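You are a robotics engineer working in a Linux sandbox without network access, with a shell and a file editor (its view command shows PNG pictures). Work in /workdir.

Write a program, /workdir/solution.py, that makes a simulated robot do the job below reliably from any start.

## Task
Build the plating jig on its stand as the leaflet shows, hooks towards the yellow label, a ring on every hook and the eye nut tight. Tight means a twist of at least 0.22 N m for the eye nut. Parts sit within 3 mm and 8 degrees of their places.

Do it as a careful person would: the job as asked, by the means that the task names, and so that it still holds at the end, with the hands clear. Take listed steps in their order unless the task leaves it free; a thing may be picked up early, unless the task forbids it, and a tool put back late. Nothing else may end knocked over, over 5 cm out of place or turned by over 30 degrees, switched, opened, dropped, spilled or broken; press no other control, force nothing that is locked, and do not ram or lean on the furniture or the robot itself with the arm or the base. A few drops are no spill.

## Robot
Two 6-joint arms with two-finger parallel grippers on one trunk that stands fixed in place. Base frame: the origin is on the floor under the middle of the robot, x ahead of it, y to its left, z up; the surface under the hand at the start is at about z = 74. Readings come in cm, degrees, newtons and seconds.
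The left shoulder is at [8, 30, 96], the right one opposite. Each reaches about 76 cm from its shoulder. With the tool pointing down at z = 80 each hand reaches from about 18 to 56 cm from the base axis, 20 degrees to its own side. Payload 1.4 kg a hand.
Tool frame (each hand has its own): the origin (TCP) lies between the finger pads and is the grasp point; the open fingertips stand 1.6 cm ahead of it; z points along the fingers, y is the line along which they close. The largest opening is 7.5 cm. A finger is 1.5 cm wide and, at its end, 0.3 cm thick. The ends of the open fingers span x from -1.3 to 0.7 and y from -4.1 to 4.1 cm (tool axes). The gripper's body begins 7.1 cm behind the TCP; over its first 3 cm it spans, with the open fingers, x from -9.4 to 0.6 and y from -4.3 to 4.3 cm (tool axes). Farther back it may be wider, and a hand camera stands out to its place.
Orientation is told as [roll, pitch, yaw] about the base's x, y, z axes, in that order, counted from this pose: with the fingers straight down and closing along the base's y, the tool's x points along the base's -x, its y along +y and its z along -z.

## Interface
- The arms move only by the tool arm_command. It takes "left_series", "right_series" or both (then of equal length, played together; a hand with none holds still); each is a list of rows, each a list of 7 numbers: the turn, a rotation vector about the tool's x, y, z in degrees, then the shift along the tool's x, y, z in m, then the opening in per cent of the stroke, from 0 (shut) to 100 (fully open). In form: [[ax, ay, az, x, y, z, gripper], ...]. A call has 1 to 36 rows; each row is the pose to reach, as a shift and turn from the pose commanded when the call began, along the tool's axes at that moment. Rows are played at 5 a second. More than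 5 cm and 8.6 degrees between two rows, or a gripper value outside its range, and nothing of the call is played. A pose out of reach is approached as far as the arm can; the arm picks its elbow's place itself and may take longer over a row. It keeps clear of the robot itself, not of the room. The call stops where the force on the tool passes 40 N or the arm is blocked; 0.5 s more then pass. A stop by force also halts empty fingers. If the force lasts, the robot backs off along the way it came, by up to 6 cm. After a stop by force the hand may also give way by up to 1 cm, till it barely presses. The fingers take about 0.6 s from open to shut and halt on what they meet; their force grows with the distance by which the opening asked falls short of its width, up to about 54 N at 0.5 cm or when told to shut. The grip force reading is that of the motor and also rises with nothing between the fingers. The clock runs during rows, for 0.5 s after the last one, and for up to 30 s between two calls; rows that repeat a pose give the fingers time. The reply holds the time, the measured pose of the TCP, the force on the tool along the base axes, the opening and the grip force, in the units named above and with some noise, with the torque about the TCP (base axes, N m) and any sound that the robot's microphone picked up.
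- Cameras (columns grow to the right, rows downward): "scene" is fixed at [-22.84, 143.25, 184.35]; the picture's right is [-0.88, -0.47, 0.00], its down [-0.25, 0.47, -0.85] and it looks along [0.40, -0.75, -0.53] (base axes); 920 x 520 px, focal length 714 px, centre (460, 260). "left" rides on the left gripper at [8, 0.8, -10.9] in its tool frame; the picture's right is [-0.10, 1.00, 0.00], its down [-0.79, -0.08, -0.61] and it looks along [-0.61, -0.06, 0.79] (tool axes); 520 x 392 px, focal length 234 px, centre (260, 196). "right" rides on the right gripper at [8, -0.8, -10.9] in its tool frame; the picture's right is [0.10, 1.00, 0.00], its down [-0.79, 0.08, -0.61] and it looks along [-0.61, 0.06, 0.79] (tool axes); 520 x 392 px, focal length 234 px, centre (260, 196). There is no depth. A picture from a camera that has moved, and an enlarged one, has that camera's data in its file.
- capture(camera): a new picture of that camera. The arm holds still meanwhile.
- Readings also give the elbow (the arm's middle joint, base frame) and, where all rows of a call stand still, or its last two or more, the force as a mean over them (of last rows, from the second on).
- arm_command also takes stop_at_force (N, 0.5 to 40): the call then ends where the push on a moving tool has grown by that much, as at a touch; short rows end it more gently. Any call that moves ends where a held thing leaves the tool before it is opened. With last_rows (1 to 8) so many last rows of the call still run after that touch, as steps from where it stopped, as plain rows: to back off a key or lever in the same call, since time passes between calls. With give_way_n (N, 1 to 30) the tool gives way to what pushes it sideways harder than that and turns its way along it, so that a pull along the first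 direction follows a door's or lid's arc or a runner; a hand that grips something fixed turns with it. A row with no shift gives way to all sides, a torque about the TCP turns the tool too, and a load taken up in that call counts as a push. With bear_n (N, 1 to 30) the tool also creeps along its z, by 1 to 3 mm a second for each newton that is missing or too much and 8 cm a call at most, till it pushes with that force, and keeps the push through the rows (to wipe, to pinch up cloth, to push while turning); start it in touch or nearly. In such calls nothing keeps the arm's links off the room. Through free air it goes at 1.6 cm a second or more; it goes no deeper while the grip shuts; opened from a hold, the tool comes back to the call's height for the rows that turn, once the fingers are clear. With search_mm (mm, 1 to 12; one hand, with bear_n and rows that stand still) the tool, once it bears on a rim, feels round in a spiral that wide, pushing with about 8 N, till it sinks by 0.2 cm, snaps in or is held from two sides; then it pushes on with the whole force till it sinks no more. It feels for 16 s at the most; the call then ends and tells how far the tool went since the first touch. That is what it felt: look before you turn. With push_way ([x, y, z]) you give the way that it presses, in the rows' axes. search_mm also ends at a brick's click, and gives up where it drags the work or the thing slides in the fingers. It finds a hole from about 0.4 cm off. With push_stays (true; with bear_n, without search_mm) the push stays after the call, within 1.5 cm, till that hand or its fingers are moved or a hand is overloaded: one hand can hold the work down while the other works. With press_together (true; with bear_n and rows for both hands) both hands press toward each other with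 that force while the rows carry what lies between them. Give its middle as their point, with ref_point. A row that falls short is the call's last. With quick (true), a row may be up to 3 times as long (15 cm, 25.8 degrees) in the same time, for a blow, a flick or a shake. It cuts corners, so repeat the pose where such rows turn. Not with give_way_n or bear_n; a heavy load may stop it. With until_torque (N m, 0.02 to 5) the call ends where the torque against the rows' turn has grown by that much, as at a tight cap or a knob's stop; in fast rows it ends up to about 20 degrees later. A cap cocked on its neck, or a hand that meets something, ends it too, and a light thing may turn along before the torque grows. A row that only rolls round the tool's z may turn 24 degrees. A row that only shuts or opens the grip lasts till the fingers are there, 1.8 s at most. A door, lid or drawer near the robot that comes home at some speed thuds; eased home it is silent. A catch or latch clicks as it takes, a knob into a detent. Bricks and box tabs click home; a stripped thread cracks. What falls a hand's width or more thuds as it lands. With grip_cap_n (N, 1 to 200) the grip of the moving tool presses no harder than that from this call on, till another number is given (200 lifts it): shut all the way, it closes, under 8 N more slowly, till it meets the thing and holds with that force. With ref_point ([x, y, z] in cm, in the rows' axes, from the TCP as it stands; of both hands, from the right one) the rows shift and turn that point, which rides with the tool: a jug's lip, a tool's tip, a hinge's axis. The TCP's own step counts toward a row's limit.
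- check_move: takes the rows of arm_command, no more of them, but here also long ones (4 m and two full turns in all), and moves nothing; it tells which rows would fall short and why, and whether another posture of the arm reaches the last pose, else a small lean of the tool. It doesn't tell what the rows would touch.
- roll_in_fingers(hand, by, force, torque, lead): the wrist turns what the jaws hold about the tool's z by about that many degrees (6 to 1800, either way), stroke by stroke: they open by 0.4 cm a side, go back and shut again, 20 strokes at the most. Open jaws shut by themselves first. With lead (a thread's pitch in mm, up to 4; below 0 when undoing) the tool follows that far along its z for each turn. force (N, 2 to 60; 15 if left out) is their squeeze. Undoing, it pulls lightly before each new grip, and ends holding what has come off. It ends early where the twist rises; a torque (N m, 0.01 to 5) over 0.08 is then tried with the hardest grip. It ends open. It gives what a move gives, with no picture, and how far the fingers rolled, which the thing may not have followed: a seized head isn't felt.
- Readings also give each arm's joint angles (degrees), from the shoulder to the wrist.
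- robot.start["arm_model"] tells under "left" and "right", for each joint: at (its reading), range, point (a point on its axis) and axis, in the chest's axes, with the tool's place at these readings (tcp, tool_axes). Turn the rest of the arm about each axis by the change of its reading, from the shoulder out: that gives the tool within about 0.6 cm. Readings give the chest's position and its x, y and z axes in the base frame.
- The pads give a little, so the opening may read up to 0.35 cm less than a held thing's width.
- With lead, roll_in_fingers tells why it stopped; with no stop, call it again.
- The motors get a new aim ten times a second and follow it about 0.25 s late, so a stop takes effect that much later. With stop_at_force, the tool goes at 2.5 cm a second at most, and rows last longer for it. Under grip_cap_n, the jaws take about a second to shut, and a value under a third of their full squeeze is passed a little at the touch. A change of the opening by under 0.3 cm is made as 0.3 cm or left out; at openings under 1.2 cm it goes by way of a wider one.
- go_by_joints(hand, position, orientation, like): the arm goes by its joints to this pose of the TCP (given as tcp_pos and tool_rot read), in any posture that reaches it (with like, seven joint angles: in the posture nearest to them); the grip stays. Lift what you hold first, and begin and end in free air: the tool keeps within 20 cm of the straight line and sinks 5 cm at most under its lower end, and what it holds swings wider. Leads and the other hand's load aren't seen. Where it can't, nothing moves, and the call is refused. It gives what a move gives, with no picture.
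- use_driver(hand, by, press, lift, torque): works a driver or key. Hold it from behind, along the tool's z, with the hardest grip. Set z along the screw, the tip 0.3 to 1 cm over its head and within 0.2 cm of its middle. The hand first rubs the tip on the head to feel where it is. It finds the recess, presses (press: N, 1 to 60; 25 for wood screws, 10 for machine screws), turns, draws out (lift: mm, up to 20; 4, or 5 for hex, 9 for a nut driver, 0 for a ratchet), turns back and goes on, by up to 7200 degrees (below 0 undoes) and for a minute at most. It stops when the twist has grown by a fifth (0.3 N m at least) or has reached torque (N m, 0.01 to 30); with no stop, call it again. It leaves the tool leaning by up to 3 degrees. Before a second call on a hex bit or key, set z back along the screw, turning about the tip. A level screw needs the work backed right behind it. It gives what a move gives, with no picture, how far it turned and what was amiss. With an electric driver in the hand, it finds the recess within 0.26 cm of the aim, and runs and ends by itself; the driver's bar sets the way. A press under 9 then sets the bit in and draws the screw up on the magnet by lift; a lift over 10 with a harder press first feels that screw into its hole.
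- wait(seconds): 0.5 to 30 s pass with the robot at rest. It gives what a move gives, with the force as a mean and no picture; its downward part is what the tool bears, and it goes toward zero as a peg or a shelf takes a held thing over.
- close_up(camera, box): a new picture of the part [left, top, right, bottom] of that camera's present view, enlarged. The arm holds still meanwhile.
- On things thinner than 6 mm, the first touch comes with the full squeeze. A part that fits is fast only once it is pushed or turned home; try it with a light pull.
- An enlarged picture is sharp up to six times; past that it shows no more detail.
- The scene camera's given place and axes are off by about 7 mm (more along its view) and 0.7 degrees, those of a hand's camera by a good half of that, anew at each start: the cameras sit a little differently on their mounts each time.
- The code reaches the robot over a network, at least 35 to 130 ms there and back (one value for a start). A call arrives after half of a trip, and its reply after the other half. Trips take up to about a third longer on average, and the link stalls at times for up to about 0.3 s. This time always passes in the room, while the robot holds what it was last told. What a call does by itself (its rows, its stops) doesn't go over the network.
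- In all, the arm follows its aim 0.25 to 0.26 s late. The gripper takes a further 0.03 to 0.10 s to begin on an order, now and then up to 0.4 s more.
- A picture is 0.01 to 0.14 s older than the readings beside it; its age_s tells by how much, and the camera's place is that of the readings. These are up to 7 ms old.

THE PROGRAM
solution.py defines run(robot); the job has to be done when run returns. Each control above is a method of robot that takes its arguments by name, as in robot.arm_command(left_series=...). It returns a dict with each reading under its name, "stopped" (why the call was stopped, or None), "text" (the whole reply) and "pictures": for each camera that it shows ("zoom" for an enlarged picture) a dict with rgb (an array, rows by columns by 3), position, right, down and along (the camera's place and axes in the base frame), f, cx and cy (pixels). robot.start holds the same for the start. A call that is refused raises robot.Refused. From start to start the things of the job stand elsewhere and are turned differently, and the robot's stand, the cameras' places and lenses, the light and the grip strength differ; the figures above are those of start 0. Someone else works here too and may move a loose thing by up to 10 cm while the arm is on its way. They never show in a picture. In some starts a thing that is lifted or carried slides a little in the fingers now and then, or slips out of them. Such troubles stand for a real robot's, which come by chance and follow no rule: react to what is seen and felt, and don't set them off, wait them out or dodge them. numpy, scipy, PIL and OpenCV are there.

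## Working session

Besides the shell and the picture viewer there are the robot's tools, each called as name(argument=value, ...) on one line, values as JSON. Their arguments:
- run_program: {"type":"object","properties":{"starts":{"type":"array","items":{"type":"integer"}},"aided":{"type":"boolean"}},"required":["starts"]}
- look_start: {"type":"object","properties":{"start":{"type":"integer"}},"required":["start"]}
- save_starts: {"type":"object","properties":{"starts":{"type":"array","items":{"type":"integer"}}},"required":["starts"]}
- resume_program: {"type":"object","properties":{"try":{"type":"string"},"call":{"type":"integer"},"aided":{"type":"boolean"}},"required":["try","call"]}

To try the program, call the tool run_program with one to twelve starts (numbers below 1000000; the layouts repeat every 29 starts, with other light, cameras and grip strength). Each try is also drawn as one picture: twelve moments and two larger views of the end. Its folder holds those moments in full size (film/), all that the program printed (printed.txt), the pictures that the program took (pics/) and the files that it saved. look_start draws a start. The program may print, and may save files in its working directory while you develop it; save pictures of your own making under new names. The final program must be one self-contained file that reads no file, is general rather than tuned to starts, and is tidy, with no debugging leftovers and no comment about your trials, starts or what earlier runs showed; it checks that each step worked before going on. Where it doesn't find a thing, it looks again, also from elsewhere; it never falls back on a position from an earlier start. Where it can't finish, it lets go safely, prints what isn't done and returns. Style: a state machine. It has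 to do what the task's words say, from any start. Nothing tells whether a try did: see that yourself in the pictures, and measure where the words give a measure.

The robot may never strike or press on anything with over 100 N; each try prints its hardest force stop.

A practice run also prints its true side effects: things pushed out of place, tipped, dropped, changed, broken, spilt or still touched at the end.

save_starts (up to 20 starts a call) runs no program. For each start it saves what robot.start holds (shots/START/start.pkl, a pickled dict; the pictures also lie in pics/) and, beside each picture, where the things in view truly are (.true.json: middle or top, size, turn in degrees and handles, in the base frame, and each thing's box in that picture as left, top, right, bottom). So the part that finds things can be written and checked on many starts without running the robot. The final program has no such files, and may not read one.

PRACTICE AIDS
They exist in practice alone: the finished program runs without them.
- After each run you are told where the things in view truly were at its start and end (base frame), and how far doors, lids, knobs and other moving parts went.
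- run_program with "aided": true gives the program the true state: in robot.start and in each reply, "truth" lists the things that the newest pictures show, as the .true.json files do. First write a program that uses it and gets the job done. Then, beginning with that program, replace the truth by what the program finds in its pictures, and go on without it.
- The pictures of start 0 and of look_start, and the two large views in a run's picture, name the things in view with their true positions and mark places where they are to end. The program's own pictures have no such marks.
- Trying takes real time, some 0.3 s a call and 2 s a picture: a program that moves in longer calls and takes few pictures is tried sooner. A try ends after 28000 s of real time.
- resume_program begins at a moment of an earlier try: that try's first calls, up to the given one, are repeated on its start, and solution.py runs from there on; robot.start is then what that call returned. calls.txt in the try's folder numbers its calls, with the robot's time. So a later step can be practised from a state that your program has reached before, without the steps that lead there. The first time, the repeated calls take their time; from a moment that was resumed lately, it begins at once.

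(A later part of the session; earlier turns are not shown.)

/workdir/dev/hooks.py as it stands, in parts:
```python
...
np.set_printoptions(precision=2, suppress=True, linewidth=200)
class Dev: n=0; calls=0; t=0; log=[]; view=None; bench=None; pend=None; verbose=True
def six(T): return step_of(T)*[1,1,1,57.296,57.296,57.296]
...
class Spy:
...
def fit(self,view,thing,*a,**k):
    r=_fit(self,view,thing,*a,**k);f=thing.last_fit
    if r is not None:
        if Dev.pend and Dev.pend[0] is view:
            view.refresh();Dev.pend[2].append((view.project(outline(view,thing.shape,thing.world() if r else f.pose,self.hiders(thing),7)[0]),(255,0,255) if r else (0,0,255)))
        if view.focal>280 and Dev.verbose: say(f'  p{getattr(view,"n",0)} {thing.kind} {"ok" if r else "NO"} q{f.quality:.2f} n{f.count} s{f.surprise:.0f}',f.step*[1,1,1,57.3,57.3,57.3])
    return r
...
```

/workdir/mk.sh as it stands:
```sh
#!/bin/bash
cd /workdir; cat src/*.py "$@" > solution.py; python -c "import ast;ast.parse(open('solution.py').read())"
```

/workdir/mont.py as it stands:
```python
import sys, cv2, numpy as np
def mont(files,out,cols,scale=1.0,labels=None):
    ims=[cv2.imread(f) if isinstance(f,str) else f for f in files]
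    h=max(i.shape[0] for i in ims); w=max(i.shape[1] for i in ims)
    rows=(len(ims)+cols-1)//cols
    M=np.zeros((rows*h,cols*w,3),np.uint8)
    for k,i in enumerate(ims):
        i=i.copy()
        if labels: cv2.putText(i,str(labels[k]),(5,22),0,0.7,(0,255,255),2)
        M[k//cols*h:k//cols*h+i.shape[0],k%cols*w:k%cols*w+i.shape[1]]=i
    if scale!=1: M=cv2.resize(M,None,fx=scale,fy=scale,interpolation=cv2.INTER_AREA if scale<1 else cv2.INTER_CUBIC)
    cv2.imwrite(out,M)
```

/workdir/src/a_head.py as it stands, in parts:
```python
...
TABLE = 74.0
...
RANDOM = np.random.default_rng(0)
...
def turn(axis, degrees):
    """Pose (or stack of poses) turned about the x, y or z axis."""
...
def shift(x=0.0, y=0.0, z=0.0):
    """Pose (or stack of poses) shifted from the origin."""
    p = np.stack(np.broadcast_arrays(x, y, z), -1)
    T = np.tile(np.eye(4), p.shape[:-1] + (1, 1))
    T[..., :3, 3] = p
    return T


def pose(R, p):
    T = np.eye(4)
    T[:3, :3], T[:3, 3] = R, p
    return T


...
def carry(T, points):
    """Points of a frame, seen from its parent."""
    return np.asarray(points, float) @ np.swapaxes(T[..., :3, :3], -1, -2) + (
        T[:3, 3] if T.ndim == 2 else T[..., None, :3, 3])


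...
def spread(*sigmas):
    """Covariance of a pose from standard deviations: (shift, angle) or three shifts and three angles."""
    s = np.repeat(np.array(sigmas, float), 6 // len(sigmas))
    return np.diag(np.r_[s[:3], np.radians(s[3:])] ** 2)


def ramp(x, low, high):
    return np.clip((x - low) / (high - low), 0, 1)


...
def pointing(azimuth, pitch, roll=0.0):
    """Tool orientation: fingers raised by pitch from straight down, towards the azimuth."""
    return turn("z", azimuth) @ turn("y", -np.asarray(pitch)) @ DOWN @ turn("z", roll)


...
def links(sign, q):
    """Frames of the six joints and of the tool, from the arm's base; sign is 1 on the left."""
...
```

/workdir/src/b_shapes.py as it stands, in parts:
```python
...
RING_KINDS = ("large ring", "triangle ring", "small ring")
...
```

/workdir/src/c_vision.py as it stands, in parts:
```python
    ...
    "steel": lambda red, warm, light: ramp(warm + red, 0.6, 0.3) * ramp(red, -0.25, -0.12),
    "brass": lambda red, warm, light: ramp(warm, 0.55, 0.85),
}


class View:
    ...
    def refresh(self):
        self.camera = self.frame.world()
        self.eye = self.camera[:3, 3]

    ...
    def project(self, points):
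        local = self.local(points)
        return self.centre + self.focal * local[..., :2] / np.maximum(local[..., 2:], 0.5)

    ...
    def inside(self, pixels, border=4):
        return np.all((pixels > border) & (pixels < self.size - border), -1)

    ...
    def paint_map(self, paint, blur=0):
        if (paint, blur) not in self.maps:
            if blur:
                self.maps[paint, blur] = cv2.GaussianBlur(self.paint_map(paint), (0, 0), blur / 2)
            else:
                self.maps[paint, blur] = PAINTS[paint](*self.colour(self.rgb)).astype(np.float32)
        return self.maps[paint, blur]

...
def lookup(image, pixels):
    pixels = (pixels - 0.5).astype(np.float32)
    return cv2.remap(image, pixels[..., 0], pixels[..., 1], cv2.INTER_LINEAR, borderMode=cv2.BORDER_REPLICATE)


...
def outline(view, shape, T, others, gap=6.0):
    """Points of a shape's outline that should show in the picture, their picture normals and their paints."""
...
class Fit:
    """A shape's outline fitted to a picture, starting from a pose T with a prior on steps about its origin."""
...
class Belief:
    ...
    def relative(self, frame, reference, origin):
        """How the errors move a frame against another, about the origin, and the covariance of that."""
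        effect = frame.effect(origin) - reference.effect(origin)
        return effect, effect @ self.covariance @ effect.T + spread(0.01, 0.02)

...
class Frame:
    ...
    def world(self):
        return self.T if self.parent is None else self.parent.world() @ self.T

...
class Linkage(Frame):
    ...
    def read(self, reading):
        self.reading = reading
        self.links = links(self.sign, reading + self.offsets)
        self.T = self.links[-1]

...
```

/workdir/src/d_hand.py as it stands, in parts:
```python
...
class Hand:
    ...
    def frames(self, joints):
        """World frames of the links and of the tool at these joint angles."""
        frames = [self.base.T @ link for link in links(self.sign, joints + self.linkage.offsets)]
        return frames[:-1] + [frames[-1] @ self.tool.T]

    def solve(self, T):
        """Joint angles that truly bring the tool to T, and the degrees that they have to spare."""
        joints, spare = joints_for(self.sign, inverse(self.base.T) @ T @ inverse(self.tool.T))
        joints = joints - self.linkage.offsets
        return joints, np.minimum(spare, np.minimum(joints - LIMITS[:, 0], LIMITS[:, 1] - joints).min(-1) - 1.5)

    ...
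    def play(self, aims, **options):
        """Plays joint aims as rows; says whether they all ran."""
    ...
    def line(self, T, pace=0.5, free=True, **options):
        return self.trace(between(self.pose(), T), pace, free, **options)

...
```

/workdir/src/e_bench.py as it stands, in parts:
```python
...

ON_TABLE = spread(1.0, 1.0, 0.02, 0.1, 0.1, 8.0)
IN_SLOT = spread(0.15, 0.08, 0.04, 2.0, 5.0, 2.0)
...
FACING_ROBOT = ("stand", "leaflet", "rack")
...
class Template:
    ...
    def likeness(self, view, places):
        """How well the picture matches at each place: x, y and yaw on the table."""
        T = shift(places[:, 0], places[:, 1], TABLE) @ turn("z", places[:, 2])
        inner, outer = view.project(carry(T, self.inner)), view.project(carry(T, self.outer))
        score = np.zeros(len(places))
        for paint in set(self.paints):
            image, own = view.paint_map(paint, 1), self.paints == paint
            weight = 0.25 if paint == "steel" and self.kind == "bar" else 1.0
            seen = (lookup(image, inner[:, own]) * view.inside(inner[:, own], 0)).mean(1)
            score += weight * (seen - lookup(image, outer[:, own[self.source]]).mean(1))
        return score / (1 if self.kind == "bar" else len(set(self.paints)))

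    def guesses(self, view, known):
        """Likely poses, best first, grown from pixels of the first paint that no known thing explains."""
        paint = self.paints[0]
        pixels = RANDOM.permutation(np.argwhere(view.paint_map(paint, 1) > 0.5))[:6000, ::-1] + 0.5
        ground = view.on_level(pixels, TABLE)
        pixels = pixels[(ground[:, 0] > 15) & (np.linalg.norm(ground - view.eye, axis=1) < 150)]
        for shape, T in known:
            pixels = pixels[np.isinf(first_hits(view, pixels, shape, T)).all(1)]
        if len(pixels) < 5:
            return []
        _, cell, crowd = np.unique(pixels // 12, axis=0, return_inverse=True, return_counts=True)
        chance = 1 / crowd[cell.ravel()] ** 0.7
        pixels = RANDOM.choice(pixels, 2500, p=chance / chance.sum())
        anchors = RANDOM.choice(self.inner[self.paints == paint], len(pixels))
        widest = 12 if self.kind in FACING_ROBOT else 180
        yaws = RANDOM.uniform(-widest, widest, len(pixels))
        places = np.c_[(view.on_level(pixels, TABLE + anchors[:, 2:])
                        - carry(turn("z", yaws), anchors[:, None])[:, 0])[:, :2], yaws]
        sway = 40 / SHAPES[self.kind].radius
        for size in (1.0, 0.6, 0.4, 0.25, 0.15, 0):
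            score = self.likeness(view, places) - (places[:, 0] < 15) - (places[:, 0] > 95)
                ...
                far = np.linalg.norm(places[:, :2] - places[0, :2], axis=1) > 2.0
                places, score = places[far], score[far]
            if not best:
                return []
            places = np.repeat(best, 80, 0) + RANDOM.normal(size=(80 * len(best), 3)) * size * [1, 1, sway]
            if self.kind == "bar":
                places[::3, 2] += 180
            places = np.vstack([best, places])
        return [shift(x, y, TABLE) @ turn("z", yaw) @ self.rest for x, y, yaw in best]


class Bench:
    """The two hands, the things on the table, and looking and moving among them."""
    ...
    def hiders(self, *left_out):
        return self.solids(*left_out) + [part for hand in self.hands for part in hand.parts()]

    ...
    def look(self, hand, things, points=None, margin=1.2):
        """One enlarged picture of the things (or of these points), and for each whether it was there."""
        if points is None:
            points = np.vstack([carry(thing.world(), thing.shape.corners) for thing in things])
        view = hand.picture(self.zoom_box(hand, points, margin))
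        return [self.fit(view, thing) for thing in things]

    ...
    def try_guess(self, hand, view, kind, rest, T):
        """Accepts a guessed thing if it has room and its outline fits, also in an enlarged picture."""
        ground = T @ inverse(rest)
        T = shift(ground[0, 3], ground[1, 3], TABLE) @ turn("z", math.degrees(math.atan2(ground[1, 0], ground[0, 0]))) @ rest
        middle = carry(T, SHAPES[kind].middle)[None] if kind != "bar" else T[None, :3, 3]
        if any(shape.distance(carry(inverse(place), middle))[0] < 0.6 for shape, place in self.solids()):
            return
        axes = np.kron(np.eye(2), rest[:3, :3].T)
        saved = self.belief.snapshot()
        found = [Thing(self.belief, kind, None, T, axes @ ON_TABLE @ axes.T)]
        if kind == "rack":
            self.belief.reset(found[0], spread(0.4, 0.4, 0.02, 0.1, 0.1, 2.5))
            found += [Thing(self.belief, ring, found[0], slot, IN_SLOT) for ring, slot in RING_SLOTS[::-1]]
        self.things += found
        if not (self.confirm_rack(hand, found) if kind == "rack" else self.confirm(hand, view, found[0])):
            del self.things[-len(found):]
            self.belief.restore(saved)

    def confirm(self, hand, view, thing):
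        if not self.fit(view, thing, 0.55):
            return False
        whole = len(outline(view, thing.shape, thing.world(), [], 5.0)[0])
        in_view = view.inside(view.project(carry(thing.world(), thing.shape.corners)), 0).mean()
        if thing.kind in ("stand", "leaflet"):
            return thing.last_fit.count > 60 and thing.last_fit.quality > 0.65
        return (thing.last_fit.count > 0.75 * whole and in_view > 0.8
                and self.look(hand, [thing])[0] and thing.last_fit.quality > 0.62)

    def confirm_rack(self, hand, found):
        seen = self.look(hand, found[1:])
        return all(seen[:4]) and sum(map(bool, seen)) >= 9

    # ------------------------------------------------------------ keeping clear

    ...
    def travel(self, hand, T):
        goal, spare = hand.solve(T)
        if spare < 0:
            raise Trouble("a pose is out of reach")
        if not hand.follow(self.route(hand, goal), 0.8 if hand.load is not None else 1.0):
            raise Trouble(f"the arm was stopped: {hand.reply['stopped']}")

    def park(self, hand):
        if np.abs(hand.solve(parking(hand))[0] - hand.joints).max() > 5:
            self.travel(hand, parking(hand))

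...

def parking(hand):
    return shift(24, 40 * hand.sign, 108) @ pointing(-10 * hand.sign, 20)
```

run_program(starts=[3,24])

```text
start 3: the program crashed; ended at 2 s after 1 calls; force stops 0; side effects: none; picture: runs/010_start3/film.png
truly, at the start (base frame, cm): spacer tube middle [38.9, -3.3, 77.0], turned -166.0 degrees; hook bar middle [31.2, 43.8, 74.8], turned 73.0 degrees; large ring middle [41.4, -13.7, 77.4], turned -90.0 degrees; large ring middle [45.2, -13.7, 77.4], turned -90.0 degrees; large ring middle [49.4, -13.7, 77.4], turned -90.0 degrees; large ring middle [54.0, -13.7, 77.4], turned -90.0 degrees; spacer tube middle [38.1, 12.9, 77.0], turned 155.0 degrees; hook bar middle [43.7, 49.4, 74.8], turned -90.0 degrees; triangle ring middle [41.2, -21.5, 77.1], turned -90.0 degrees; triangle ring middle [45.4, -21.5, 77.1], turned -90.0 degrees; triangle ring middle [49.6, -21.5, 77.1], turned -90.0 degrees; triangle ring middle [53.8, -21.5, 77.1], turned -90.0 degrees; spacer tube middle [33.4, -17.4, 77.0], turned 158.0 degrees; hook bar middle [61.6, 27.5, 74.8], turned -35.0 degrees; small ring middle [41.0, -29.3, 76.7], turned -90.0 degrees; small ring middle [45.2, -29.3, 76.7], turned -90.0 degrees
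truly, at the end (base frame, cm): spacer tube middle [38.9, -3.3, 77.0], turned -166.0 degrees; hook bar middle [31.2, 43.8, 74.8], turned 73.0 degrees; large ring middle [41.4, -13.7, 77.4], turned -90.0 degrees; large ring middle [45.2, -13.7, 77.4], turned -90.0 degrees; large ring middle [49.4, -13.7, 77.4], turned -90.0 degrees; large ring middle [54.0, -13.7, 77.4], turned -90.0 degrees; spacer tube middle [38.1, 12.9, 77.0], turned 155.0 degrees; hook bar middle [43.7, 49.4, 74.8], turned -90.0 degrees; triangle ring middle [41.2, -21.5, 77.1], turned -90.0 degrees; triangle ring middle [45.4, -21.5, 77.1], turned -90.0 degrees; triangle ring middle [49.6, -21.5, 77.1], turned -90.0 degrees; triangle ring middle [53.8, -21.5, 77.1], turned -90.0 degrees; spacer tube middle [33.4, -17.4, 77.0], turned 158.0 degrees; hook bar middle [61.6, 27.5, 74.8], turned -35.0 degrees; small ring middle [41.0, -29.3, 76.7], turned -90.0 degrees; small ring middle [45.2, -29.3, 76.7], turned -90.0 degrees
Traceback (most recent call last):
  File "solution.py", line 1248, in run
    h.line(shift(-8,0,14)@h.pose(),1);b.park(h)
                                      ~~~~~~^^^
  File "solution.py", line 1173, in park
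    self.travel(hand, parking(hand))
    ~~~~~~~~~~~^^^^^^^^^^^^^^^^^^^^^
  File "solution.py", line 1167, in travel
    raise Trouble("a pose is out of reach")
<run_path>.Trouble: a pose is out of reach

start 24: the program crashed; ended at 2 s after 1 calls; force stops 0; side effects: none; picture: runs/010_start24/film.png
truly, at the start (base frame, cm): spacer tube middle [34.6, 42.5, 77.0], turned -4.0 degrees; hook bar middle [43.9, 37.5, 74.8], turned -86.0 degrees; large ring middle [46.4, -13.7, 77.4], turned -90.0 degrees; large ring middle [50.2, -13.7, 77.4], turned -90.0 degrees; large ring middle [54.4, -13.7, 77.4], turned -90.0 degrees; large ring middle [59.0, -13.7, 77.4], turned -90.0 degrees; spacer tube middle [36.0, 26.8, 77.0], turned 144.0 degrees; hook bar middle [51.9, 35.1, 74.8], turned -89.0 degrees; triangle ring middle [46.2, -21.5, 77.1], turned -90.0 degrees; triangle ring middle [50.4, -21.5, 77.1], turned -90.0 degrees; triangle ring middle [54.6, -21.5, 77.1], turned -90.0 degrees; triangle ring middle [58.8, -21.5, 77.1], turned -90.0 degrees; spacer tube middle [44.2, 8.8, 77.0], turned -109.0 degrees; hook bar middle [77.5, 39.1, 74.8], turned -97.0 degrees; small ring middle [46.0, -29.3, 76.7], turned -90.0 degrees; small ring middle [50.2, -29.3, 76.7], turned -90.0 degrees
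truly, at the end (base frame, cm): spacer tube middle [34.6, 42.5, 77.0], turned -4.0 degrees; hook bar middle [43.9, 37.5, 74.8], turned -86.0 degrees; large ring middle [46.4, -13.7, 77.4], turned -90.0 degrees; large ring middle [50.2, -13.7, 77.4], turned -90.0 degrees; spacer tube middle [36.0, 26.8, 77.0], turned 144.0 degrees; hook bar middle [51.9, 35.1, 74.8], turned -89.0 degrees; triangle ring middle [46.2, -21.5, 77.1], turned -90.0 degrees; triangle ring middle [50.4, -21.5, 77.1], turned -90.0 degrees; triangle ring middle [54.6, -21.5, 77.1], turned -90.0 degrees; triangle ring middle [58.8, -21.5, 77.1], turned -90.0 degrees; spacer tube middle [44.2, 8.8, 77.0], turned -109.0 degrees; hook bar middle [77.5, 39.1, 74.8], turned -97.0 degrees; small ring middle [46.0, -29.3, 76.7], turned -90.0 degrees; small ring middle [50.2, -29.3, 76.7], turned -90.0 degrees; small ring middle [54.4, -29.3, 76.7], turned -90.0 degrees; small ring middle [58.6, -29.3, 76.7], turned -90.0 degrees
Traceback (most recent call last):
  File "solution.py", line 1248, in run
    h.line(shift(-8,0,14)@h.pose(),1);b.park(h)
                                      ~~~~~~^^^
  File "solution.py", line 1173, in park
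    self.travel(hand, parking(hand))
    ~~~~~~~~~~~^^^^^^^^^^^^^^^^^^^^^
  File "solution.py", line 1167, in travel
    raise Trouble("a pose is out of reach")
<run_path>.Trouble: a pose is out of reach
```

```bash
cd /workdir; python - <<'E'
exec(open('src/a_head.py').read())
np.set_printoptions(precision=1,suppress=True)
for q in [(-20,-45,130,65,90,0),(-25,-50,120,70,90,0),(-20,-50,125,70,100,0),(-10,-45,115,70,90,0)]:
    print(q,[ (shift(6,30,96)@l)[:3,3] for l in links(1,q)][2:])
s=open('src/e_bench.py').read()
s=s.replace('''        if np.abs(hand.solve(parking(hand))[0] - hand.joints).max() > 5:
            self.travel(hand, parking(hand))''','''        if np.abs(PARKED - hand.joints).max() > 5:
            self.travel(hand, hand.frames(PARKED)[-1])''')
s=s.replace('''

def parking(hand):
    return shift(24, 40 * hand.sign, 108) @ pointing(-10 * hand.sign, 20)
''','''PARKED = np.array([-30.0, -45, 120, 72, 90, 0])
''')
open('src/e_bench.py','w').write(s)
E
./mk.sh dev/hooks.py dev/x1.py
```

```text
(-20, -45, 130, 65, 90, 0) [array([ -9.7,  24.3, 114.7]), array([ 12.8,  32.5, 122.8]), array([ 16.3,  33.7, 116.4]), array([ 16.3,  33.7, 116.4]), array([20.5, 35.3, 99.8])]
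(-25, -50, 120, 70, 90, 0) [array([-10.5,  22.3, 113. ]), array([  8.5,  31.2, 127. ]), array([ 12.8,  33.2, 121.3]), array([ 12.8,  33.2, 121.3]), array([ 19.4,  36.3, 105.8])]
(-20, -50, 125, 70, 100, 0) [array([-11.1,  23.8, 113. ]), array([  9.7,  31.3, 125.1]), array([ 13.6,  32.8, 119. ]), array([ 13.6,  32.8, 119. ]), array([ 18.1,  37.5, 103.1])]
(-10, -45, 115, 70, 90, 0) [array([-10.4,  27.1, 114.7]), array([ 10.2,  30.7, 128.7]), array([ 14.9,  31.6, 123. ]), array([ 14.9,  31.6, 123. ]), array([ 22.1,  32.8, 107.4])]
```

run_program(starts=[24])

```text
start 24: the program ran to its end; ended at 85 s after 46 calls; force stops 0; side effects: none; picture: runs/011_start24/film.png
truly, at the start (base frame, cm): spacer tube middle [34.6, 42.5, 77.0], turned -4.0 degrees; hook bar middle [43.9, 37.5, 74.8], turned -86.0 degrees; large ring middle [46.4, -13.7, 77.4], turned -90.0 degrees; large ring middle [50.2, -13.7, 77.4], turned -90.0 degrees; large ring middle [54.4, -13.7, 77.4], turned -90.0 degrees; large ring middle [59.0, -13.7, 77.4], turned -90.0 degrees; spacer tube middle [36.0, 26.8, 77.0], turned 144.0 degrees; hook bar middle [51.9, 35.1, 74.8], turned -89.0 degrees; triangle ring middle [46.2, -21.5, 77.1], turned -90.0 degrees; triangle ring middle [50.4, -21.5, 77.1], turned -90.0 degrees; triangle ring middle [54.6, -21.5, 77.1], turned -90.0 degrees; triangle ring middle [58.8, -21.5, 77.1], turned -90.0 degrees; spacer tube middle [44.2, 8.8, 77.0], turned -109.0 degrees; hook bar middle [77.5, 39.1, 74.8], turned -97.0 degrees; small ring middle [46.0, -29.3, 76.7], turned -90.0 degrees; small ring middle [50.2, -29.3, 76.7], turned -90.0 degrees
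truly, at the end (base frame, cm): spacer tube middle [34.6, 42.5, 77.0], turned -4.0 degrees; hook bar middle [43.9, 37.5, 74.8], turned -86.0 degrees; large ring middle [46.4, -13.7, 77.4], turned -90.0 degrees; large ring middle [50.2, -13.7, 77.4], turned -90.0 degrees; large ring middle [54.4, -13.7, 77.4], turned -90.0 degrees; large ring middle [59.0, -13.7, 77.4], turned -90.0 degrees; spacer tube middle [36.0, 26.8, 77.0], turned 144.0 degrees; hook bar middle [51.9, 35.1, 74.8], turned -89.0 degrees; triangle ring middle [46.2, -21.5, 77.1], turned -90.0 degrees; triangle ring middle [50.4, -21.5, 77.1], turned -90.0 degrees; triangle ring middle [54.6, -21.5, 77.1], turned -90.0 degrees; triangle ring middle [58.8, -21.5, 77.1], turned -90.0 degrees; spacer tube middle [44.2, 8.8, 77.0], turned -109.0 degrees; hook bar middle [77.5, 39.1, 74.8], turned -97.0 degrees; small ring middle [46.0, -29.3, 76.7], turned -90.0 degrees; small ring middle [50.2, -29.3, 76.7], turned -90.0 degrees
 ring ok q0.58 n45 s2 [ 0.13 -0.06  0.   -0.27  0.31 -2.47]
[14s c11]   p6 triangle ring ok q0.67 n48 s2 [ 0.05 -0.09 -0.   -0.25  3.05 -1.88]
[14s c11]   p6 triangle ring ok q0.70 n47 s4 [-0.05 -0.05  0.01 -1.11  3.2  -3.22]
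[14s c11]   p6 large ring ok q0.78 n18 s2 [ 0.15  0.09  0.03 -0.01  0.17  0.94]
[14s c11]   p6 large ring ok q0.75 n60 s2 [-0.17 -0.06 -0.03 -0.15 -5.01  0.64]
[14s c11]   p6 large ring ok q0.67 n64 s2 [-0.13 -0.12 -0.03 -0.08 -3.26  1.52]
[14s c11]   p6 large ring ok q0.80 n70 s2 [ 0.15 -0.05 -0.01  0.25  4.94  1.42]
[14s c11] scan 6 58 12 ['tube', 'bar', 'washer'] 0.8931762400000001
[23s c15]   p8 bar ok q0.87 n103 s13 [ 0.3   0.38 -0.19 -0.3  -0.01 -0.58]
[23s c15] scan 8 40 -15 ['tube', 'bar', 'washer'] 1.269821679
[32s c19]   p10 tube ok q0.97 n101 s3 [ 0.01  0.03 -0.    0.16 -0.07  1.74]
[32s c19] scan 10 36 15 ['tube', 'bar', 'washer'] 1.6971981180000002
[39s c23]   p12 bar ok q0.87 n123 s28 [ 0.2   0.22 -0.   -0.11  0.02 -0.22]
[39s c23] scan 12 56 -18 ['tube', 'washer'] 2.123450788
[46s c27]   p14 tube NO q0.93 n91 s72 [ 0.33  0.18 -0.03  0.13 -0.12 -5.18]
[46s c28]   p15 tube ok q0.97 n91 s1 [0.   0.03 0.04 0.03 0.06 0.01]
[46s c28] scan 15 36 48 ['washer'] 2.441024638
[48s c30] scan 16 62 48 ['washer'] 2.652087778
[52s c32] scan 17 58 12 ['washer'] 2.900332328
[60s c35] scan 18 40 -15 ['washer'] 3.169422948
[68s c38] scan 19 36 15 ['washer'] 3.434409588
[76s c41] scan 20 56 -18 ['washer'] 3.778308008
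[82s c44] scan 21 36 48 ['washer'] 4.005345018
[84s c46] scan 22 62 48 ['washer'] 4.230104637
[84s c46] stand [59.25  8.31 74.02 -0.04  0.33 -0.54]
[84s c46] leaflet [ 76.13 -12.2   74.03   0.11  -0.1    2.04]
[84s c46] tube [44.06  8.78 77.02  0.06  0.03 63.11]
[84s c46] bar [78.9  38.68 74.   -0.04 -0.   -7.86]
[84s c46] nut [ 45.05  -1.25  73.95  -0.02  -0.02 -94.86]
[84s c46] rack [ 52.24 -21.91  73.99   0.02   0.02  -0.73]
[84s c46] bar [53.18 35.08 73.99  0.11  0.02  0.62]
[84s c46] tube [36.   26.96 77.01  0.05 -0.02 91.99]
[84s c46] bar [45.25 37.66 73.99  0.04  0.    3.02]
[84s c46] tube [ 34.69  42.72  77.    -0.01  -0.02 -68.06]
[84s c46] left [ 0.17 -0.51 -0.24 -0.44  0.51  2.79] [ 5.57 30.31 95.77 -0.09 -0.49 -0.08] lag [-0.01  0.26 -0.04  0.12 -0.37 -0.04  0.53  0.68  1.22  0.99  0.65  0.86] cast [ 0.01  0.   -0.14]
[84s c46] right [ 0.5   0.3   0.97 -1.24 -0.01  0.28] [  5.31 -30.82  97.02  -0.21  -0.13   0.23] lag [ 0.52  0.3  -0.24  0.    0.08  0.2   0.45  0.64  1.18  1.01  0.98  1.12] cast [-0.01 -0.   -0.14]
```

```bash
cd /workdir; cat $(ls -d runs/* | tail -1)/printed.txt | cut -c1-220
```

```text
[14s c7]   p2 tube ok q0.98 n99 s23 [-0.11  0.11  0.43  0.41  0.29 -5.76]
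[14s c8]   p3 bar ok q0.92 n190 s23 [ 0.21  0.05  0.   -0.    0.04 -0.02]
[14s c9]   p4 nut NO q0.14 n127 s0 [-0.    0.04  0.02  0.01  0.04  0.01]
[14s c10]   p5 nut ok q0.75 n104 s3 [-0.02  0.04 -0.04 -0.01 -0.06  3.09]
[14s c11]   p6 small ring ok q0.59 n34 s2 [ 0.15  0.02  0.03 -0.24 -6.24  1.78]
[14s c11]   p6 small ring ok q0.54 n37 s1 [-0.01  0.03 -0.01 -0.05 -4.45 -0.22]
[14s c11]   p6 small ring ok q0.68 n40 s0 [-0.02  0.01 -0.   -0.06 -3.39  0.03]
[14s c11]   p6 small ring ok q0.78 n36 s1 [-0.01 -0.04 -0.   -0.11 -4.69  0.82]
[14s c11]   p6 triangle ring ok q0.60 n45 s3 [ 0.29  0.    0.03  0.57  0.78 -1.52]
[14s c11]   p6 triangle ring ok q0.58 n45 s2 [ 0.13 -0.06  0.   -0.27  0.31 -2.47]
[14s c11]   p6 triangle ring ok q0.67 n48 s2 [ 0.05 -0.09 -0.   -0.25  3.05 -1.88]
[14s c11]   p6 triangle ring ok q0.70 n47 s4 [-0.05 -0.05  0.01 -1.11  3.2  -3.22]
[14s c11]   p6 large ring ok q0.78 n18 s2 [ 0.15  0.09  0.03 -0.01  0.17  0.94]
[14s c11]   p6 large ring ok q0.75 n60 s2 [-0.17 -0.06 -0.03 -0.15 -5.01  0.64]
[14s c11]   p6 large ring ok q0.67 n64 s2 [-0.13 -0.12 -0.03 -0.08 -3.26  1.52]
[14s c11]   p6 large ring ok q0.80 n70 s2 [ 0.15 -0.05 -0.01  0.25  4.94  1.42]
[14s c11] scan 6 58 12 ['tube', 'bar', 'washer'] 0.8931762400000001
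[23s c15]   p8 bar ok q0.87 n103 s13 [ 0.3   0.38 -0.19 -0.3  -0.01 -0.58]
[23s c15] scan 8 40 -15 ['tube', 'bar', 'washer'] 1.269821679
[32s c19]   p10 tube ok q0.97 n101 s3 [ 0.01  0.03 -0.    0.16 -0.07  1.74]
[32s c19] scan 10 36 15 ['tube', 'bar', 'washer'] 1.6971981180000002
[39s c23]   p12 bar ok q0.87 n123 s28 [ 0.2   0.22 -0.   -0.11  0.02 -0.22]
[39s c23] scan 12 56 -18 ['tube', 'washer'] 2.123450788
[46s c27]   p14 tube NO q0.93 n91 s72 [ 0.33  0.18 -0.03  0.13 -0.12 -5.18]
[46s c28]   p15 tube ok q0.97 n91 s1 [0.   0.03 0.04 0.03 0.06 0.01]
[46s c28] scan 15 36 48 ['washer'] 2.441024638
[48s c30] scan 16 62 48 ['washer'] 2.652087778
[52s c32] scan 17 58 12 ['washer'] 2.900332328
[60s c35] scan 18 40 -15 ['washer'] 3.169422948
[68s c38] scan 19 36 15 ['washer'] 3.434409588
[76s c41] scan 20 56 -18 ['washer'] 3.778308008
[82s c44] scan 21 36 48 ['washer'] 4.005345018
[84s c46] scan 22 62 48 ['washer'] 4.230104637
[84s c46] stand [59.25  8.31 74.02 -0.04  0.33 -0.54]
[84s c46] leaflet [ 76.13 -12.2   74.03   0.11  -0.1    2.04]
[84s c46] tube [44.06  8.78 77.02  0.06  0.03 63.11]
[84s c46] bar [78.9  38.68 74.   -0.04 -0.   -7.86]
[84s c46] nut [ 45.05  -1.25  73.95  -0.02  -0.02 -94.86]
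[84s c46] rack [ 52.24 -21.91  73.99   0.02   0.02  -0.73]
[84s c46] bar [53.18 35.08 73.99  0.11  0.02  0.62]
[84s c46] tube [36.   26.96 77.01  0.05 -0.02 91.99]
[84s c46] bar [45.25 37.66 73.99  0.04  0.    3.02]
[84s c46] tube [ 34.69  42.72  77.    -0.01  -0.02 -68.06]
[84s c46] left [ 0.17 -0.51 -0.24 -0.44  0.51  2.79] [ 5.57 30.31 95.77 -0.09 -0.49 -0.08] lag [-0.01  0.26 -0.04  0.12 -0.37 -0.04  0.53  0.68  1.22  0.99  0.65  0.86] cast [ 0.01  0.   -0.14]
[84s c46] right [ 0.5   0.3   0.97 -1.24 -0.01  0.28] [  5.31 -30.82  97.02  -0.21  -0.13   0.23] lag [ 0.52  0.3  -0.24  0.    0.08  0.2   0.45  0.64  1.18  1.01  0.98  1.12] cast [-0.01 -0.   -0.14]
```

```bash
cd /workdir; python -c "
from mont import mont
R='runs/011_start24/'
n=[1,4,6,9,14,16]
mont([R+f'o{i:03d}.jpg' for i in n],'v/a.png',3,1,n)
import json,glob
for f in sorted(glob.glob(R+'pics/*.json'))[:18]:
  j=json.load(open(f));print(f[-14:],j.get('position'),j.get('age_s'),j.get('cx'),j.get('f'))
"; ls runs/011_start24/pics | head -8
```

```text
/000_left.json [31.67, 31.03, 99.14] 0.022 260.0 233.7
000_right.json [31.55, -31.06, 99.28] 0.042 260.0 233.7
000_scene.json [16.08, 74.42, 172.74] 0.017 460.0 549.2
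/008_left.json [25.08, 29.43, 109.57] 0.044 260.0 233.7
/009_zoom.json [25.08, 29.43, 109.57] 0.017 520.0 1168.3
/010_zoom.json [25.09, 29.43, 109.57] 0.017 -293.8 789.0
/011_zoom.json [25.09, 29.43, 109.57] 0.027 1140.0 1168.3
/012_zoom.json [25.09, 29.43, 109.58] 0.017 695.0 1168.3
/013_zoom.json [25.1, 29.43, 109.58] 0.03 830.1 1114.7
017_right.json [26.43, -31.99, 112.37] 0.043 260.0 233.7
/018_zoom.json [26.43, -31.98, 112.38] 0.019 60.0 1168.3
/022_left.json [23.85, 32.01, 110.98] 0.018 260.0 233.7
/023_zoom.json [23.88, 32.02, 110.98] 0.018 -47.6 1159.4
027_right.json [24.38, -33.27, 102.94] 0.037 260.0 233.7
/028_zoom.json [24.41, -33.29, 102.94] 0.03 -710.0 1168.3
/032_left.json [18.28, 35.78, 111.45] 0.029 260.0 233.7
/033_zoom.json [18.28, 35.78, 111.45] 0.039 334.4 1159.4
/034_zoom.json [18.28, 35.78, 111.45] 0.019 329.5 1159.4
000_left.json
000_left.png
000_right.json
000_right.png
000_scene.json
000_scene.png
008_left.json
008_left.png
```

View /workdir/v/a.png

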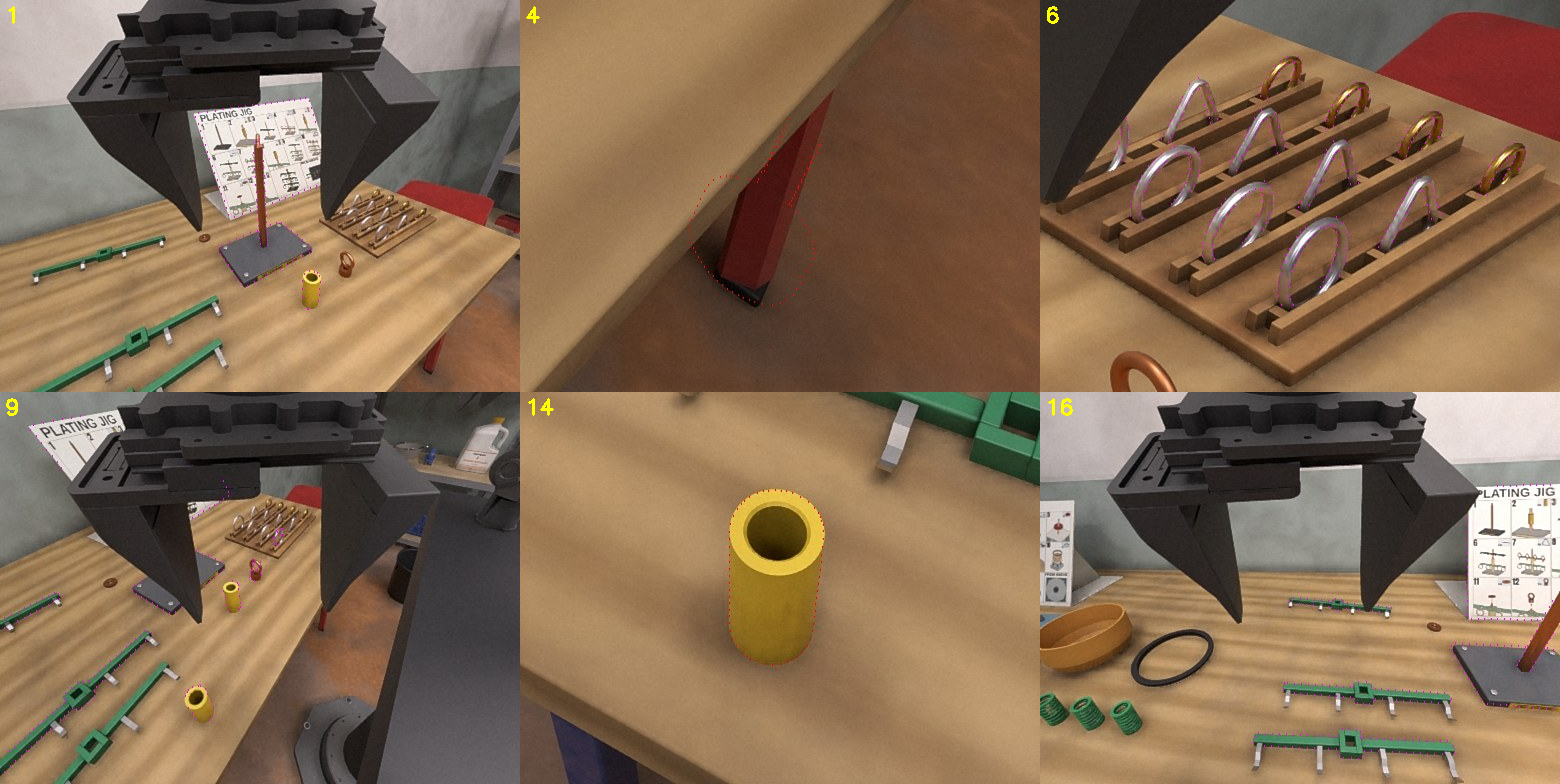

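```bash
cd /workdir; python - <<'E'
s=open('src/c_vision.py').read()
s=s.replace('''    "brass": lambda red, warm, light: ramp(warm, 0.55, 0.85),
''','''    "brass": lambda red, warm, light: ramp(warm, 0.55, 0.85),
    "table": lambda red, warm, light: ramp(abs(red - 0.22), 0.16, 0.1) * ramp(abs(warm - 0.38), 0.24, 0.16),
''')
open('src/c_vision.py','w').write(s)
s=open('src/e_bench.py').read()
s=s.replace('''        return score / (1 if self.kind == "bar" else len(set(self.paints)))
''','''        if self.kind in FACING_ROBOT:
            return score / len(set(self.paints))
        return score * (0.4 + 0.6 * ramp(lookup(view.paint_map("table", 8), outer).mean(1), 0.1, 0.4))
''')
s=s.replace('''        pixels = RANDOM.permutation(np.argwhere(view.paint_map(paint, 1) > 0.5))[:6000, ::-1] + 0.5
''','''        shown = view.paint_map(paint, 1) > 0.5
        if self.kind not in FACING_ROBOT:
            shown &= view.paint_map(paint, 16) < 0.7
        pixels = RANDOM.permutation(np.argwhere(shown))[:6000, ::-1] + 0.5
''')
s=s.replace('''        chance = 1 / crowd[cell.ravel()] ** 0.7
''','''        chance = (0.1 + lookup(view.paint_map("table", 16), pixels[None])[0]) / crowd[cell.ravel()] ** 0.7
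''')
s=s.replace('''        return [shift(x, y, TABLE) @ turn("z", yaw) @ self.rest for x, y, yaw in best]
''','''        best = np.array(best)
        best = best[self.likeness(view, best) > (0.15 if self.kind == "rack" else 0.28)]
        return [shift(x, y, TABLE) @ turn("z", yaw) @ self.rest for x, y, yaw in best]
''')
a=s.index('    def confirm(self');b=s.index('    def confirm_rack')
s=s[:a]+'''    def confirm(self, hand, view, thing):
        view.refresh()
        T = thing.world()
        if thing.kind in FACING_ROBOT:
            return self.fit(view, thing, 0.65) and thing.last_fit.count > 60
        shown, whole = (len(outline(view, thing.shape, T, others, 2.0)[0]) for others in (self.hiders(thing), []))
        if shown < 0.7 * whole or view.inside(view.project(carry(T, thing.shape.corners)), 0).mean() < 0.8:
            return False
        if whole > 100:
            fit = Fit(view, thing.shape, T, self.hiders(thing), self.belief.relative(thing, view.frame, T[:3, 3])[1])
            if fit.quality < 0.45:
                return False
        return self.look(hand, [thing])[0] and thing.last_fit.quality > 0.62

'''+s[b:]
s=s.replace('ON_TABLE = spread(1.0, 1.0, 0.02, 0.1, 0.1, 8.0)','ON_TABLE = spread(0.7, 0.7, 0.02, 0.1, 0.1, 8.0)')
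s=s.replace('''        axes = np.kron(np.eye(2), rest[:3, :3].T)
''','''        axes = np.kron(np.eye(2), rest[:3, :3].T)
        axes[:, 5] *= 3 if kind == "nut" else 1
''')
open('src/e_bench.py','w').write(s)
s=open('dev/hooks.py').read()
s=s.replace("if view.focal>280 and Dev.verbose:","if view.focal>280 and Dev.verbose and not (thing.kind in RING_KINDS and Dev.verbose=='norings'):").replace("verbose=True","verbose='norings'")
open('dev/hooks.py','w').write(s)
E
./mk.sh dev/hooks.py dev/x1.py
```

```text
(no output)
```

run_program(starts=[24])

```text
start 24: the program ran to its end; ended at 100 s after 82 calls; force stops 0; side effects: none; picture: runs/012_start24/film.png
truly, at the start (base frame, cm): spacer tube middle [34.6, 42.5, 77.0], turned -4.0 degrees; hook bar middle [43.9, 37.5, 74.8], turned -86.0 degrees; large ring middle [46.4, -13.7, 77.4], turned -90.0 degrees; large ring middle [50.2, -13.7, 77.4], turned -90.0 degrees; large ring middle [54.4, -13.7, 77.4], turned -90.0 degrees; large ring middle [59.0, -13.7, 77.4], turned -90.0 degrees; spacer tube middle [36.0, 26.8, 77.0], turned 144.0 degrees; hook bar middle [51.9, 35.1, 74.8], turned -89.0 degrees; triangle ring middle [46.2, -21.5, 77.1], turned -90.0 degrees; triangle ring middle [50.4, -21.5, 77.1], turned -90.0 degrees; triangle ring middle [54.6, -21.5, 77.1], turned -90.0 degrees; triangle ring middle [58.8, -21.5, 77.1], turned -90.0 degrees; spacer tube middle [44.2, 8.8, 77.0], turned -109.0 degrees; hook bar middle [77.5, 39.1, 74.8], turned -97.0 degrees; small ring middle [46.0, -29.3, 76.7], turned -90.0 degrees; small ring middle [50.2, -29.3, 76.7], turned -90.0 degrees
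truly, at the end (base frame, cm): spacer tube middle [34.6, 42.5, 77.0], turned -4.0 degrees; hook bar middle [43.9, 37.5, 74.8], turned -86.0 degrees; large ring middle [46.4, -13.7, 77.4], turned -90.0 degrees; large ring middle [50.2, -13.7, 77.4], turned -90.0 degrees; large ring middle [54.4, -13.7, 77.4], turned -90.0 degrees; large ring middle [59.0, -13.7, 77.4], turned -90.0 degrees; spacer tube middle [36.0, 26.8, 77.0], turned 144.0 degrees; hook bar middle [51.9, 35.1, 74.8], turned -89.0 degrees; triangle ring middle [46.2, -21.5, 77.1], turned -90.0 degrees; triangle ring middle [50.4, -21.5, 77.1], turned -90.0 degrees; triangle ring middle [54.6, -21.5, 77.1], turned -90.0 degrees; triangle ring middle [58.8, -21.5, 77.1], turned -90.0 degrees; spacer tube middle [44.2, 8.8, 77.0], turned -109.0 degrees; hook bar middle [77.5, 39.1, 74.8], turned -97.0 degrees; small ring middle [46.0, -29.3, 76.7], turned -90.0 degrees; small ring middle [50.2, -29.3, 76.7], turned -90.0 degrees
-0.03 -0.09  0.    0.19]
[40s c28] scan 17 56 -18 [] 2.30746694
[46s c31] scan 18 36 48 [] 2.49545205
[49s c33] scan 19 62 48 [] 2.67845085
[49s c33] stand [57.59  8.72 74.01  0.05  0.26 -1.55]
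[49s c33] leaflet [ 73.89 -12.01  74.02   0.02  -0.09   0.53]
[49s c33] tube [ 42.35   9.45  77.02   0.04   0.02 -33.19]
[49s c33] bar [ 77.78  38.79  74.     0.     0.02 171.32]
[49s c33] nut [43.13 -0.54 73.97 -0.02  0.01 84.46]
[49s c33] washer [  70.4    17.81   74.25   -0.      0.   -156.27]
[49s c33] rack [ 49.96 -21.31  74.    -0.02   0.02  -1.78]
[49s c33] bar [ 51.94  35.58  73.98   0.02  -0.12 179.57]
[49s c33] tube [  34.58   27.77   77.01   -0.      0.06 -157.27]
[49s c33] tube [42.38  9.5  77.    0.01  0.02 -9.85]
[49s c33] bar [44.01 38.34 74.   -0.01  0.    2.01]
[49s c33] left [ 0.48 -0.28 -0.3  -0.27  0.03  2.18] [ 4.25 31.51 95.7   0.07 -0.82 -0.21] lag [-0.15  0.28  0.02 -0.21  0.04 -0.03  0.66  0.54  1.14  1.07  0.67  0.9 ] cast [ 0.01  0.   -0.06]
[49s c33] right [-0.39 -0.44  0.46  0.53 -0.05 -0.33] [  3.53 -29.12  96.49   0.03  -0.2   -0.18] lag [-0.11  0.4  -0.21  0.03 -0.   -0.24  0.58  0.68  1.22  0.97  0.85  1.05] cast [-0.01 -0.   -0.04]
[56s c38] (0, 0, 0) [0.15 0.23 0.24 0.24 0.09 0.29] [np.True_] [-0.27 -0.67 -0.75 -0.19  0.53 -0.7 ]
[60s c42] (0, 0.2, 0) [0.67 0.82 0.41 0.26 0.45 0.54] [np.True_] [-0.07 -0.05 -0.14 -0.03  0.17 -0.07]
[64s c46] (0, -0.1, 0) [0.18 0.31 0.19 0.25 0.1  0.14] [np.True_] [-0.05 -0.06 -0.08 -0.03  0.03 -0.08]
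[68s c50] (0.2, -0.1, 0) [0.09 0.12 0.09 0.11 0.09 0.12] [np.True_] [ 0.01  0.02  0.04 -0.06 -0.07  0.04]
[71s c54] (0, 0, 0) [0.18 0.21 0.18 0.21 0.18 0.22] [np.True_] [-0.05 -0.02 -0.09 -0.    0.08 -0.04]
[75s c58] (0, 0, -0.3) [0.34 0.39 0.25 0.32 0.13 0.22] [np.True_] [-0.07 -0.05 -0.16 -0.05  0.15 -0.13]
[79s c62] (0, 0, -1) [0.1  0.3  0.08 0.32 0.18 0.17] [np.True_] [-0.07 -0.01 -0.1   0.01  0.08 -0.04]
[83s c66] (0, 0.1, -1) [0.11 0.15 0.13 0.08 0.12 0.09] [np.True_] [-0.05 -0.05 -0.02 -0.07 -0.04 -0.05]
[87s c70] (0, 0, 0) [0.39 0.18 0.2  0.14 0.15 0.13] [np.True_] [-0.02 -0.08  0.01 -0.16 -0.02  0.02]
[91s c74] (-0.1, 0, 0.1) [0.56 0.75 0.37 0.87 0.67 0.71] [np.True_] [-0.05 -0.03  0.02 -0.06  0.    0.03]
[95s c78] (0, 0, -2) [0.49 0.43 0.17 0.3  0.09 0.28] [np.True_] [-0.04 -0.02 -0.16  0.07  0.16 -0.05]
[100s c82] (0, 0, 0) [0.25 0.21 0.41 0.09 0.13 0.14] [np.True_] [-0.02 -0.03 -0.03 -0.12  0.02  0.01]
[100s c82] [[-0.01 -0.2  -0.29  0.15  0.11 -0.05]
 [ 0.55  1.26  1.1   1.05  0.75  0.92]]
```

```bash
cd /workdir; cat > dev/x2.py <<'E'
def run(robot):
    robot=Spy(robot);b=Bench(robot);h=b.hands[1]
    h.line(shift(0,0,12)@h.pose(),1);h.line(shift(55,-32,103)@pointing(0,55),1)
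    q0=h.aim.copy();L=[]
    def go(tag,aims):
        h.play(np.array([q0+a for a in aims]));L.append((tag,h.aim-q0,h.reading-q0,Dev.t,h.reply['right_ft_force']))
    S=np.array([1,1,-1,1,1,1.])
    go('r',[S*1.5,S*3]);go('r',[S*2,S*0,S*-1,S*-2,S*-3])
    for a in np.arange(-3,1.1,.2): go('up',[S*a])
    for k in range(3): go('hold',[S*1.0]*4)
    for a in np.arange(1,-2.1,-.2): go('down',[S*a])
    for a in (2,-2,0,1.5,-1,2,2.3,2.6,2.7): go('jump',[S*a]);go('hold',[S*a]*2)
    for rep in range(3):
      for amp in (1.6,2.5):
        go('r',[S*2.5*(-1)**rep]*2);go('dither',[S*amp*(1-k/8)*(-1)**k for k in range(9)])
    pickle.dump(L,open('l.pkl','wb'))
E
./mk.sh dev/hooks.py dev/x2.py
```

```text
(no output)
```

run_program(starts=[24])

```text
start 24: the program ran to its end; ended at 83 s after 74 calls; force stops 0; side effects: none; picture: runs/013_start24/film.png
truly, at the start (base frame, cm): spacer tube middle [34.6, 42.5, 77.0], turned -4.0 degrees; hook bar middle [43.9, 37.5, 74.8], turned -86.0 degrees; large ring middle [46.4, -13.7, 77.4], turned -90.0 degrees; large ring middle [50.2, -13.7, 77.4], turned -90.0 degrees; large ring middle [54.4, -13.7, 77.4], turned -90.0 degrees; large ring middle [59.0, -13.7, 77.4], turned -90.0 degrees; spacer tube middle [36.0, 26.8, 77.0], turned 144.0 degrees; hook bar middle [51.9, 35.1, 74.8], turned -89.0 degrees; triangle ring middle [46.2, -21.5, 77.1], turned -90.0 degrees; triangle ring middle [50.4, -21.5, 77.1], turned -90.0 degrees; triangle ring middle [54.6, -21.5, 77.1], turned -90.0 degrees; triangle ring middle [58.8, -21.5, 77.1], turned -90.0 degrees; spacer tube middle [44.2, 8.8, 77.0], turned -109.0 degrees; hook bar middle [77.5, 39.1, 74.8], turned -97.0 degrees; small ring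 middle [46.0, -29.3, 76.7], turned -90.0 degrees; small ring middle [50.2, -29.3, 76.7], turned -90.0 degrees
truly, at the end (base frame, cm): spacer tube middle [34.6, 42.5, 77.0], turned -4.0 degrees; hook bar middle [43.9, 37.5, 74.8], turned -86.0 degrees; large ring middle [46.4, -13.7, 77.4], turned -90.0 degrees; large ring middle [50.2, -13.7, 77.4], turned -90.0 degrees; large ring middle [54.4, -13.7, 77.4], turned -90.0 degrees; large ring middle [59.0, -13.7, 77.4], turned -90.0 degrees; spacer tube middle [36.0, 26.8, 77.0], turned 144.0 degrees; hook bar middle [51.9, 35.1, 74.8], turned -89.0 degrees; triangle ring middle [46.2, -21.5, 77.1], turned -90.0 degrees; triangle ring middle [50.4, -21.5, 77.1], turned -90.0 degrees; triangle ring middle [54.6, -21.5, 77.1], turned -90.0 degrees; triangle ring middle [58.8, -21.5, 77.1], turned -90.0 degrees; spacer tube middle [44.2, 8.8, 77.0], turned -109.0 degrees; hook bar middle [77.5, 39.1, 74.8], turned -97.0 degrees; small ring middle [46.0, -29.3, 76.7], turned -90.0 degrees; small ring middle [50.2, -29.3, 76.7], turned -90.0 degrees
```

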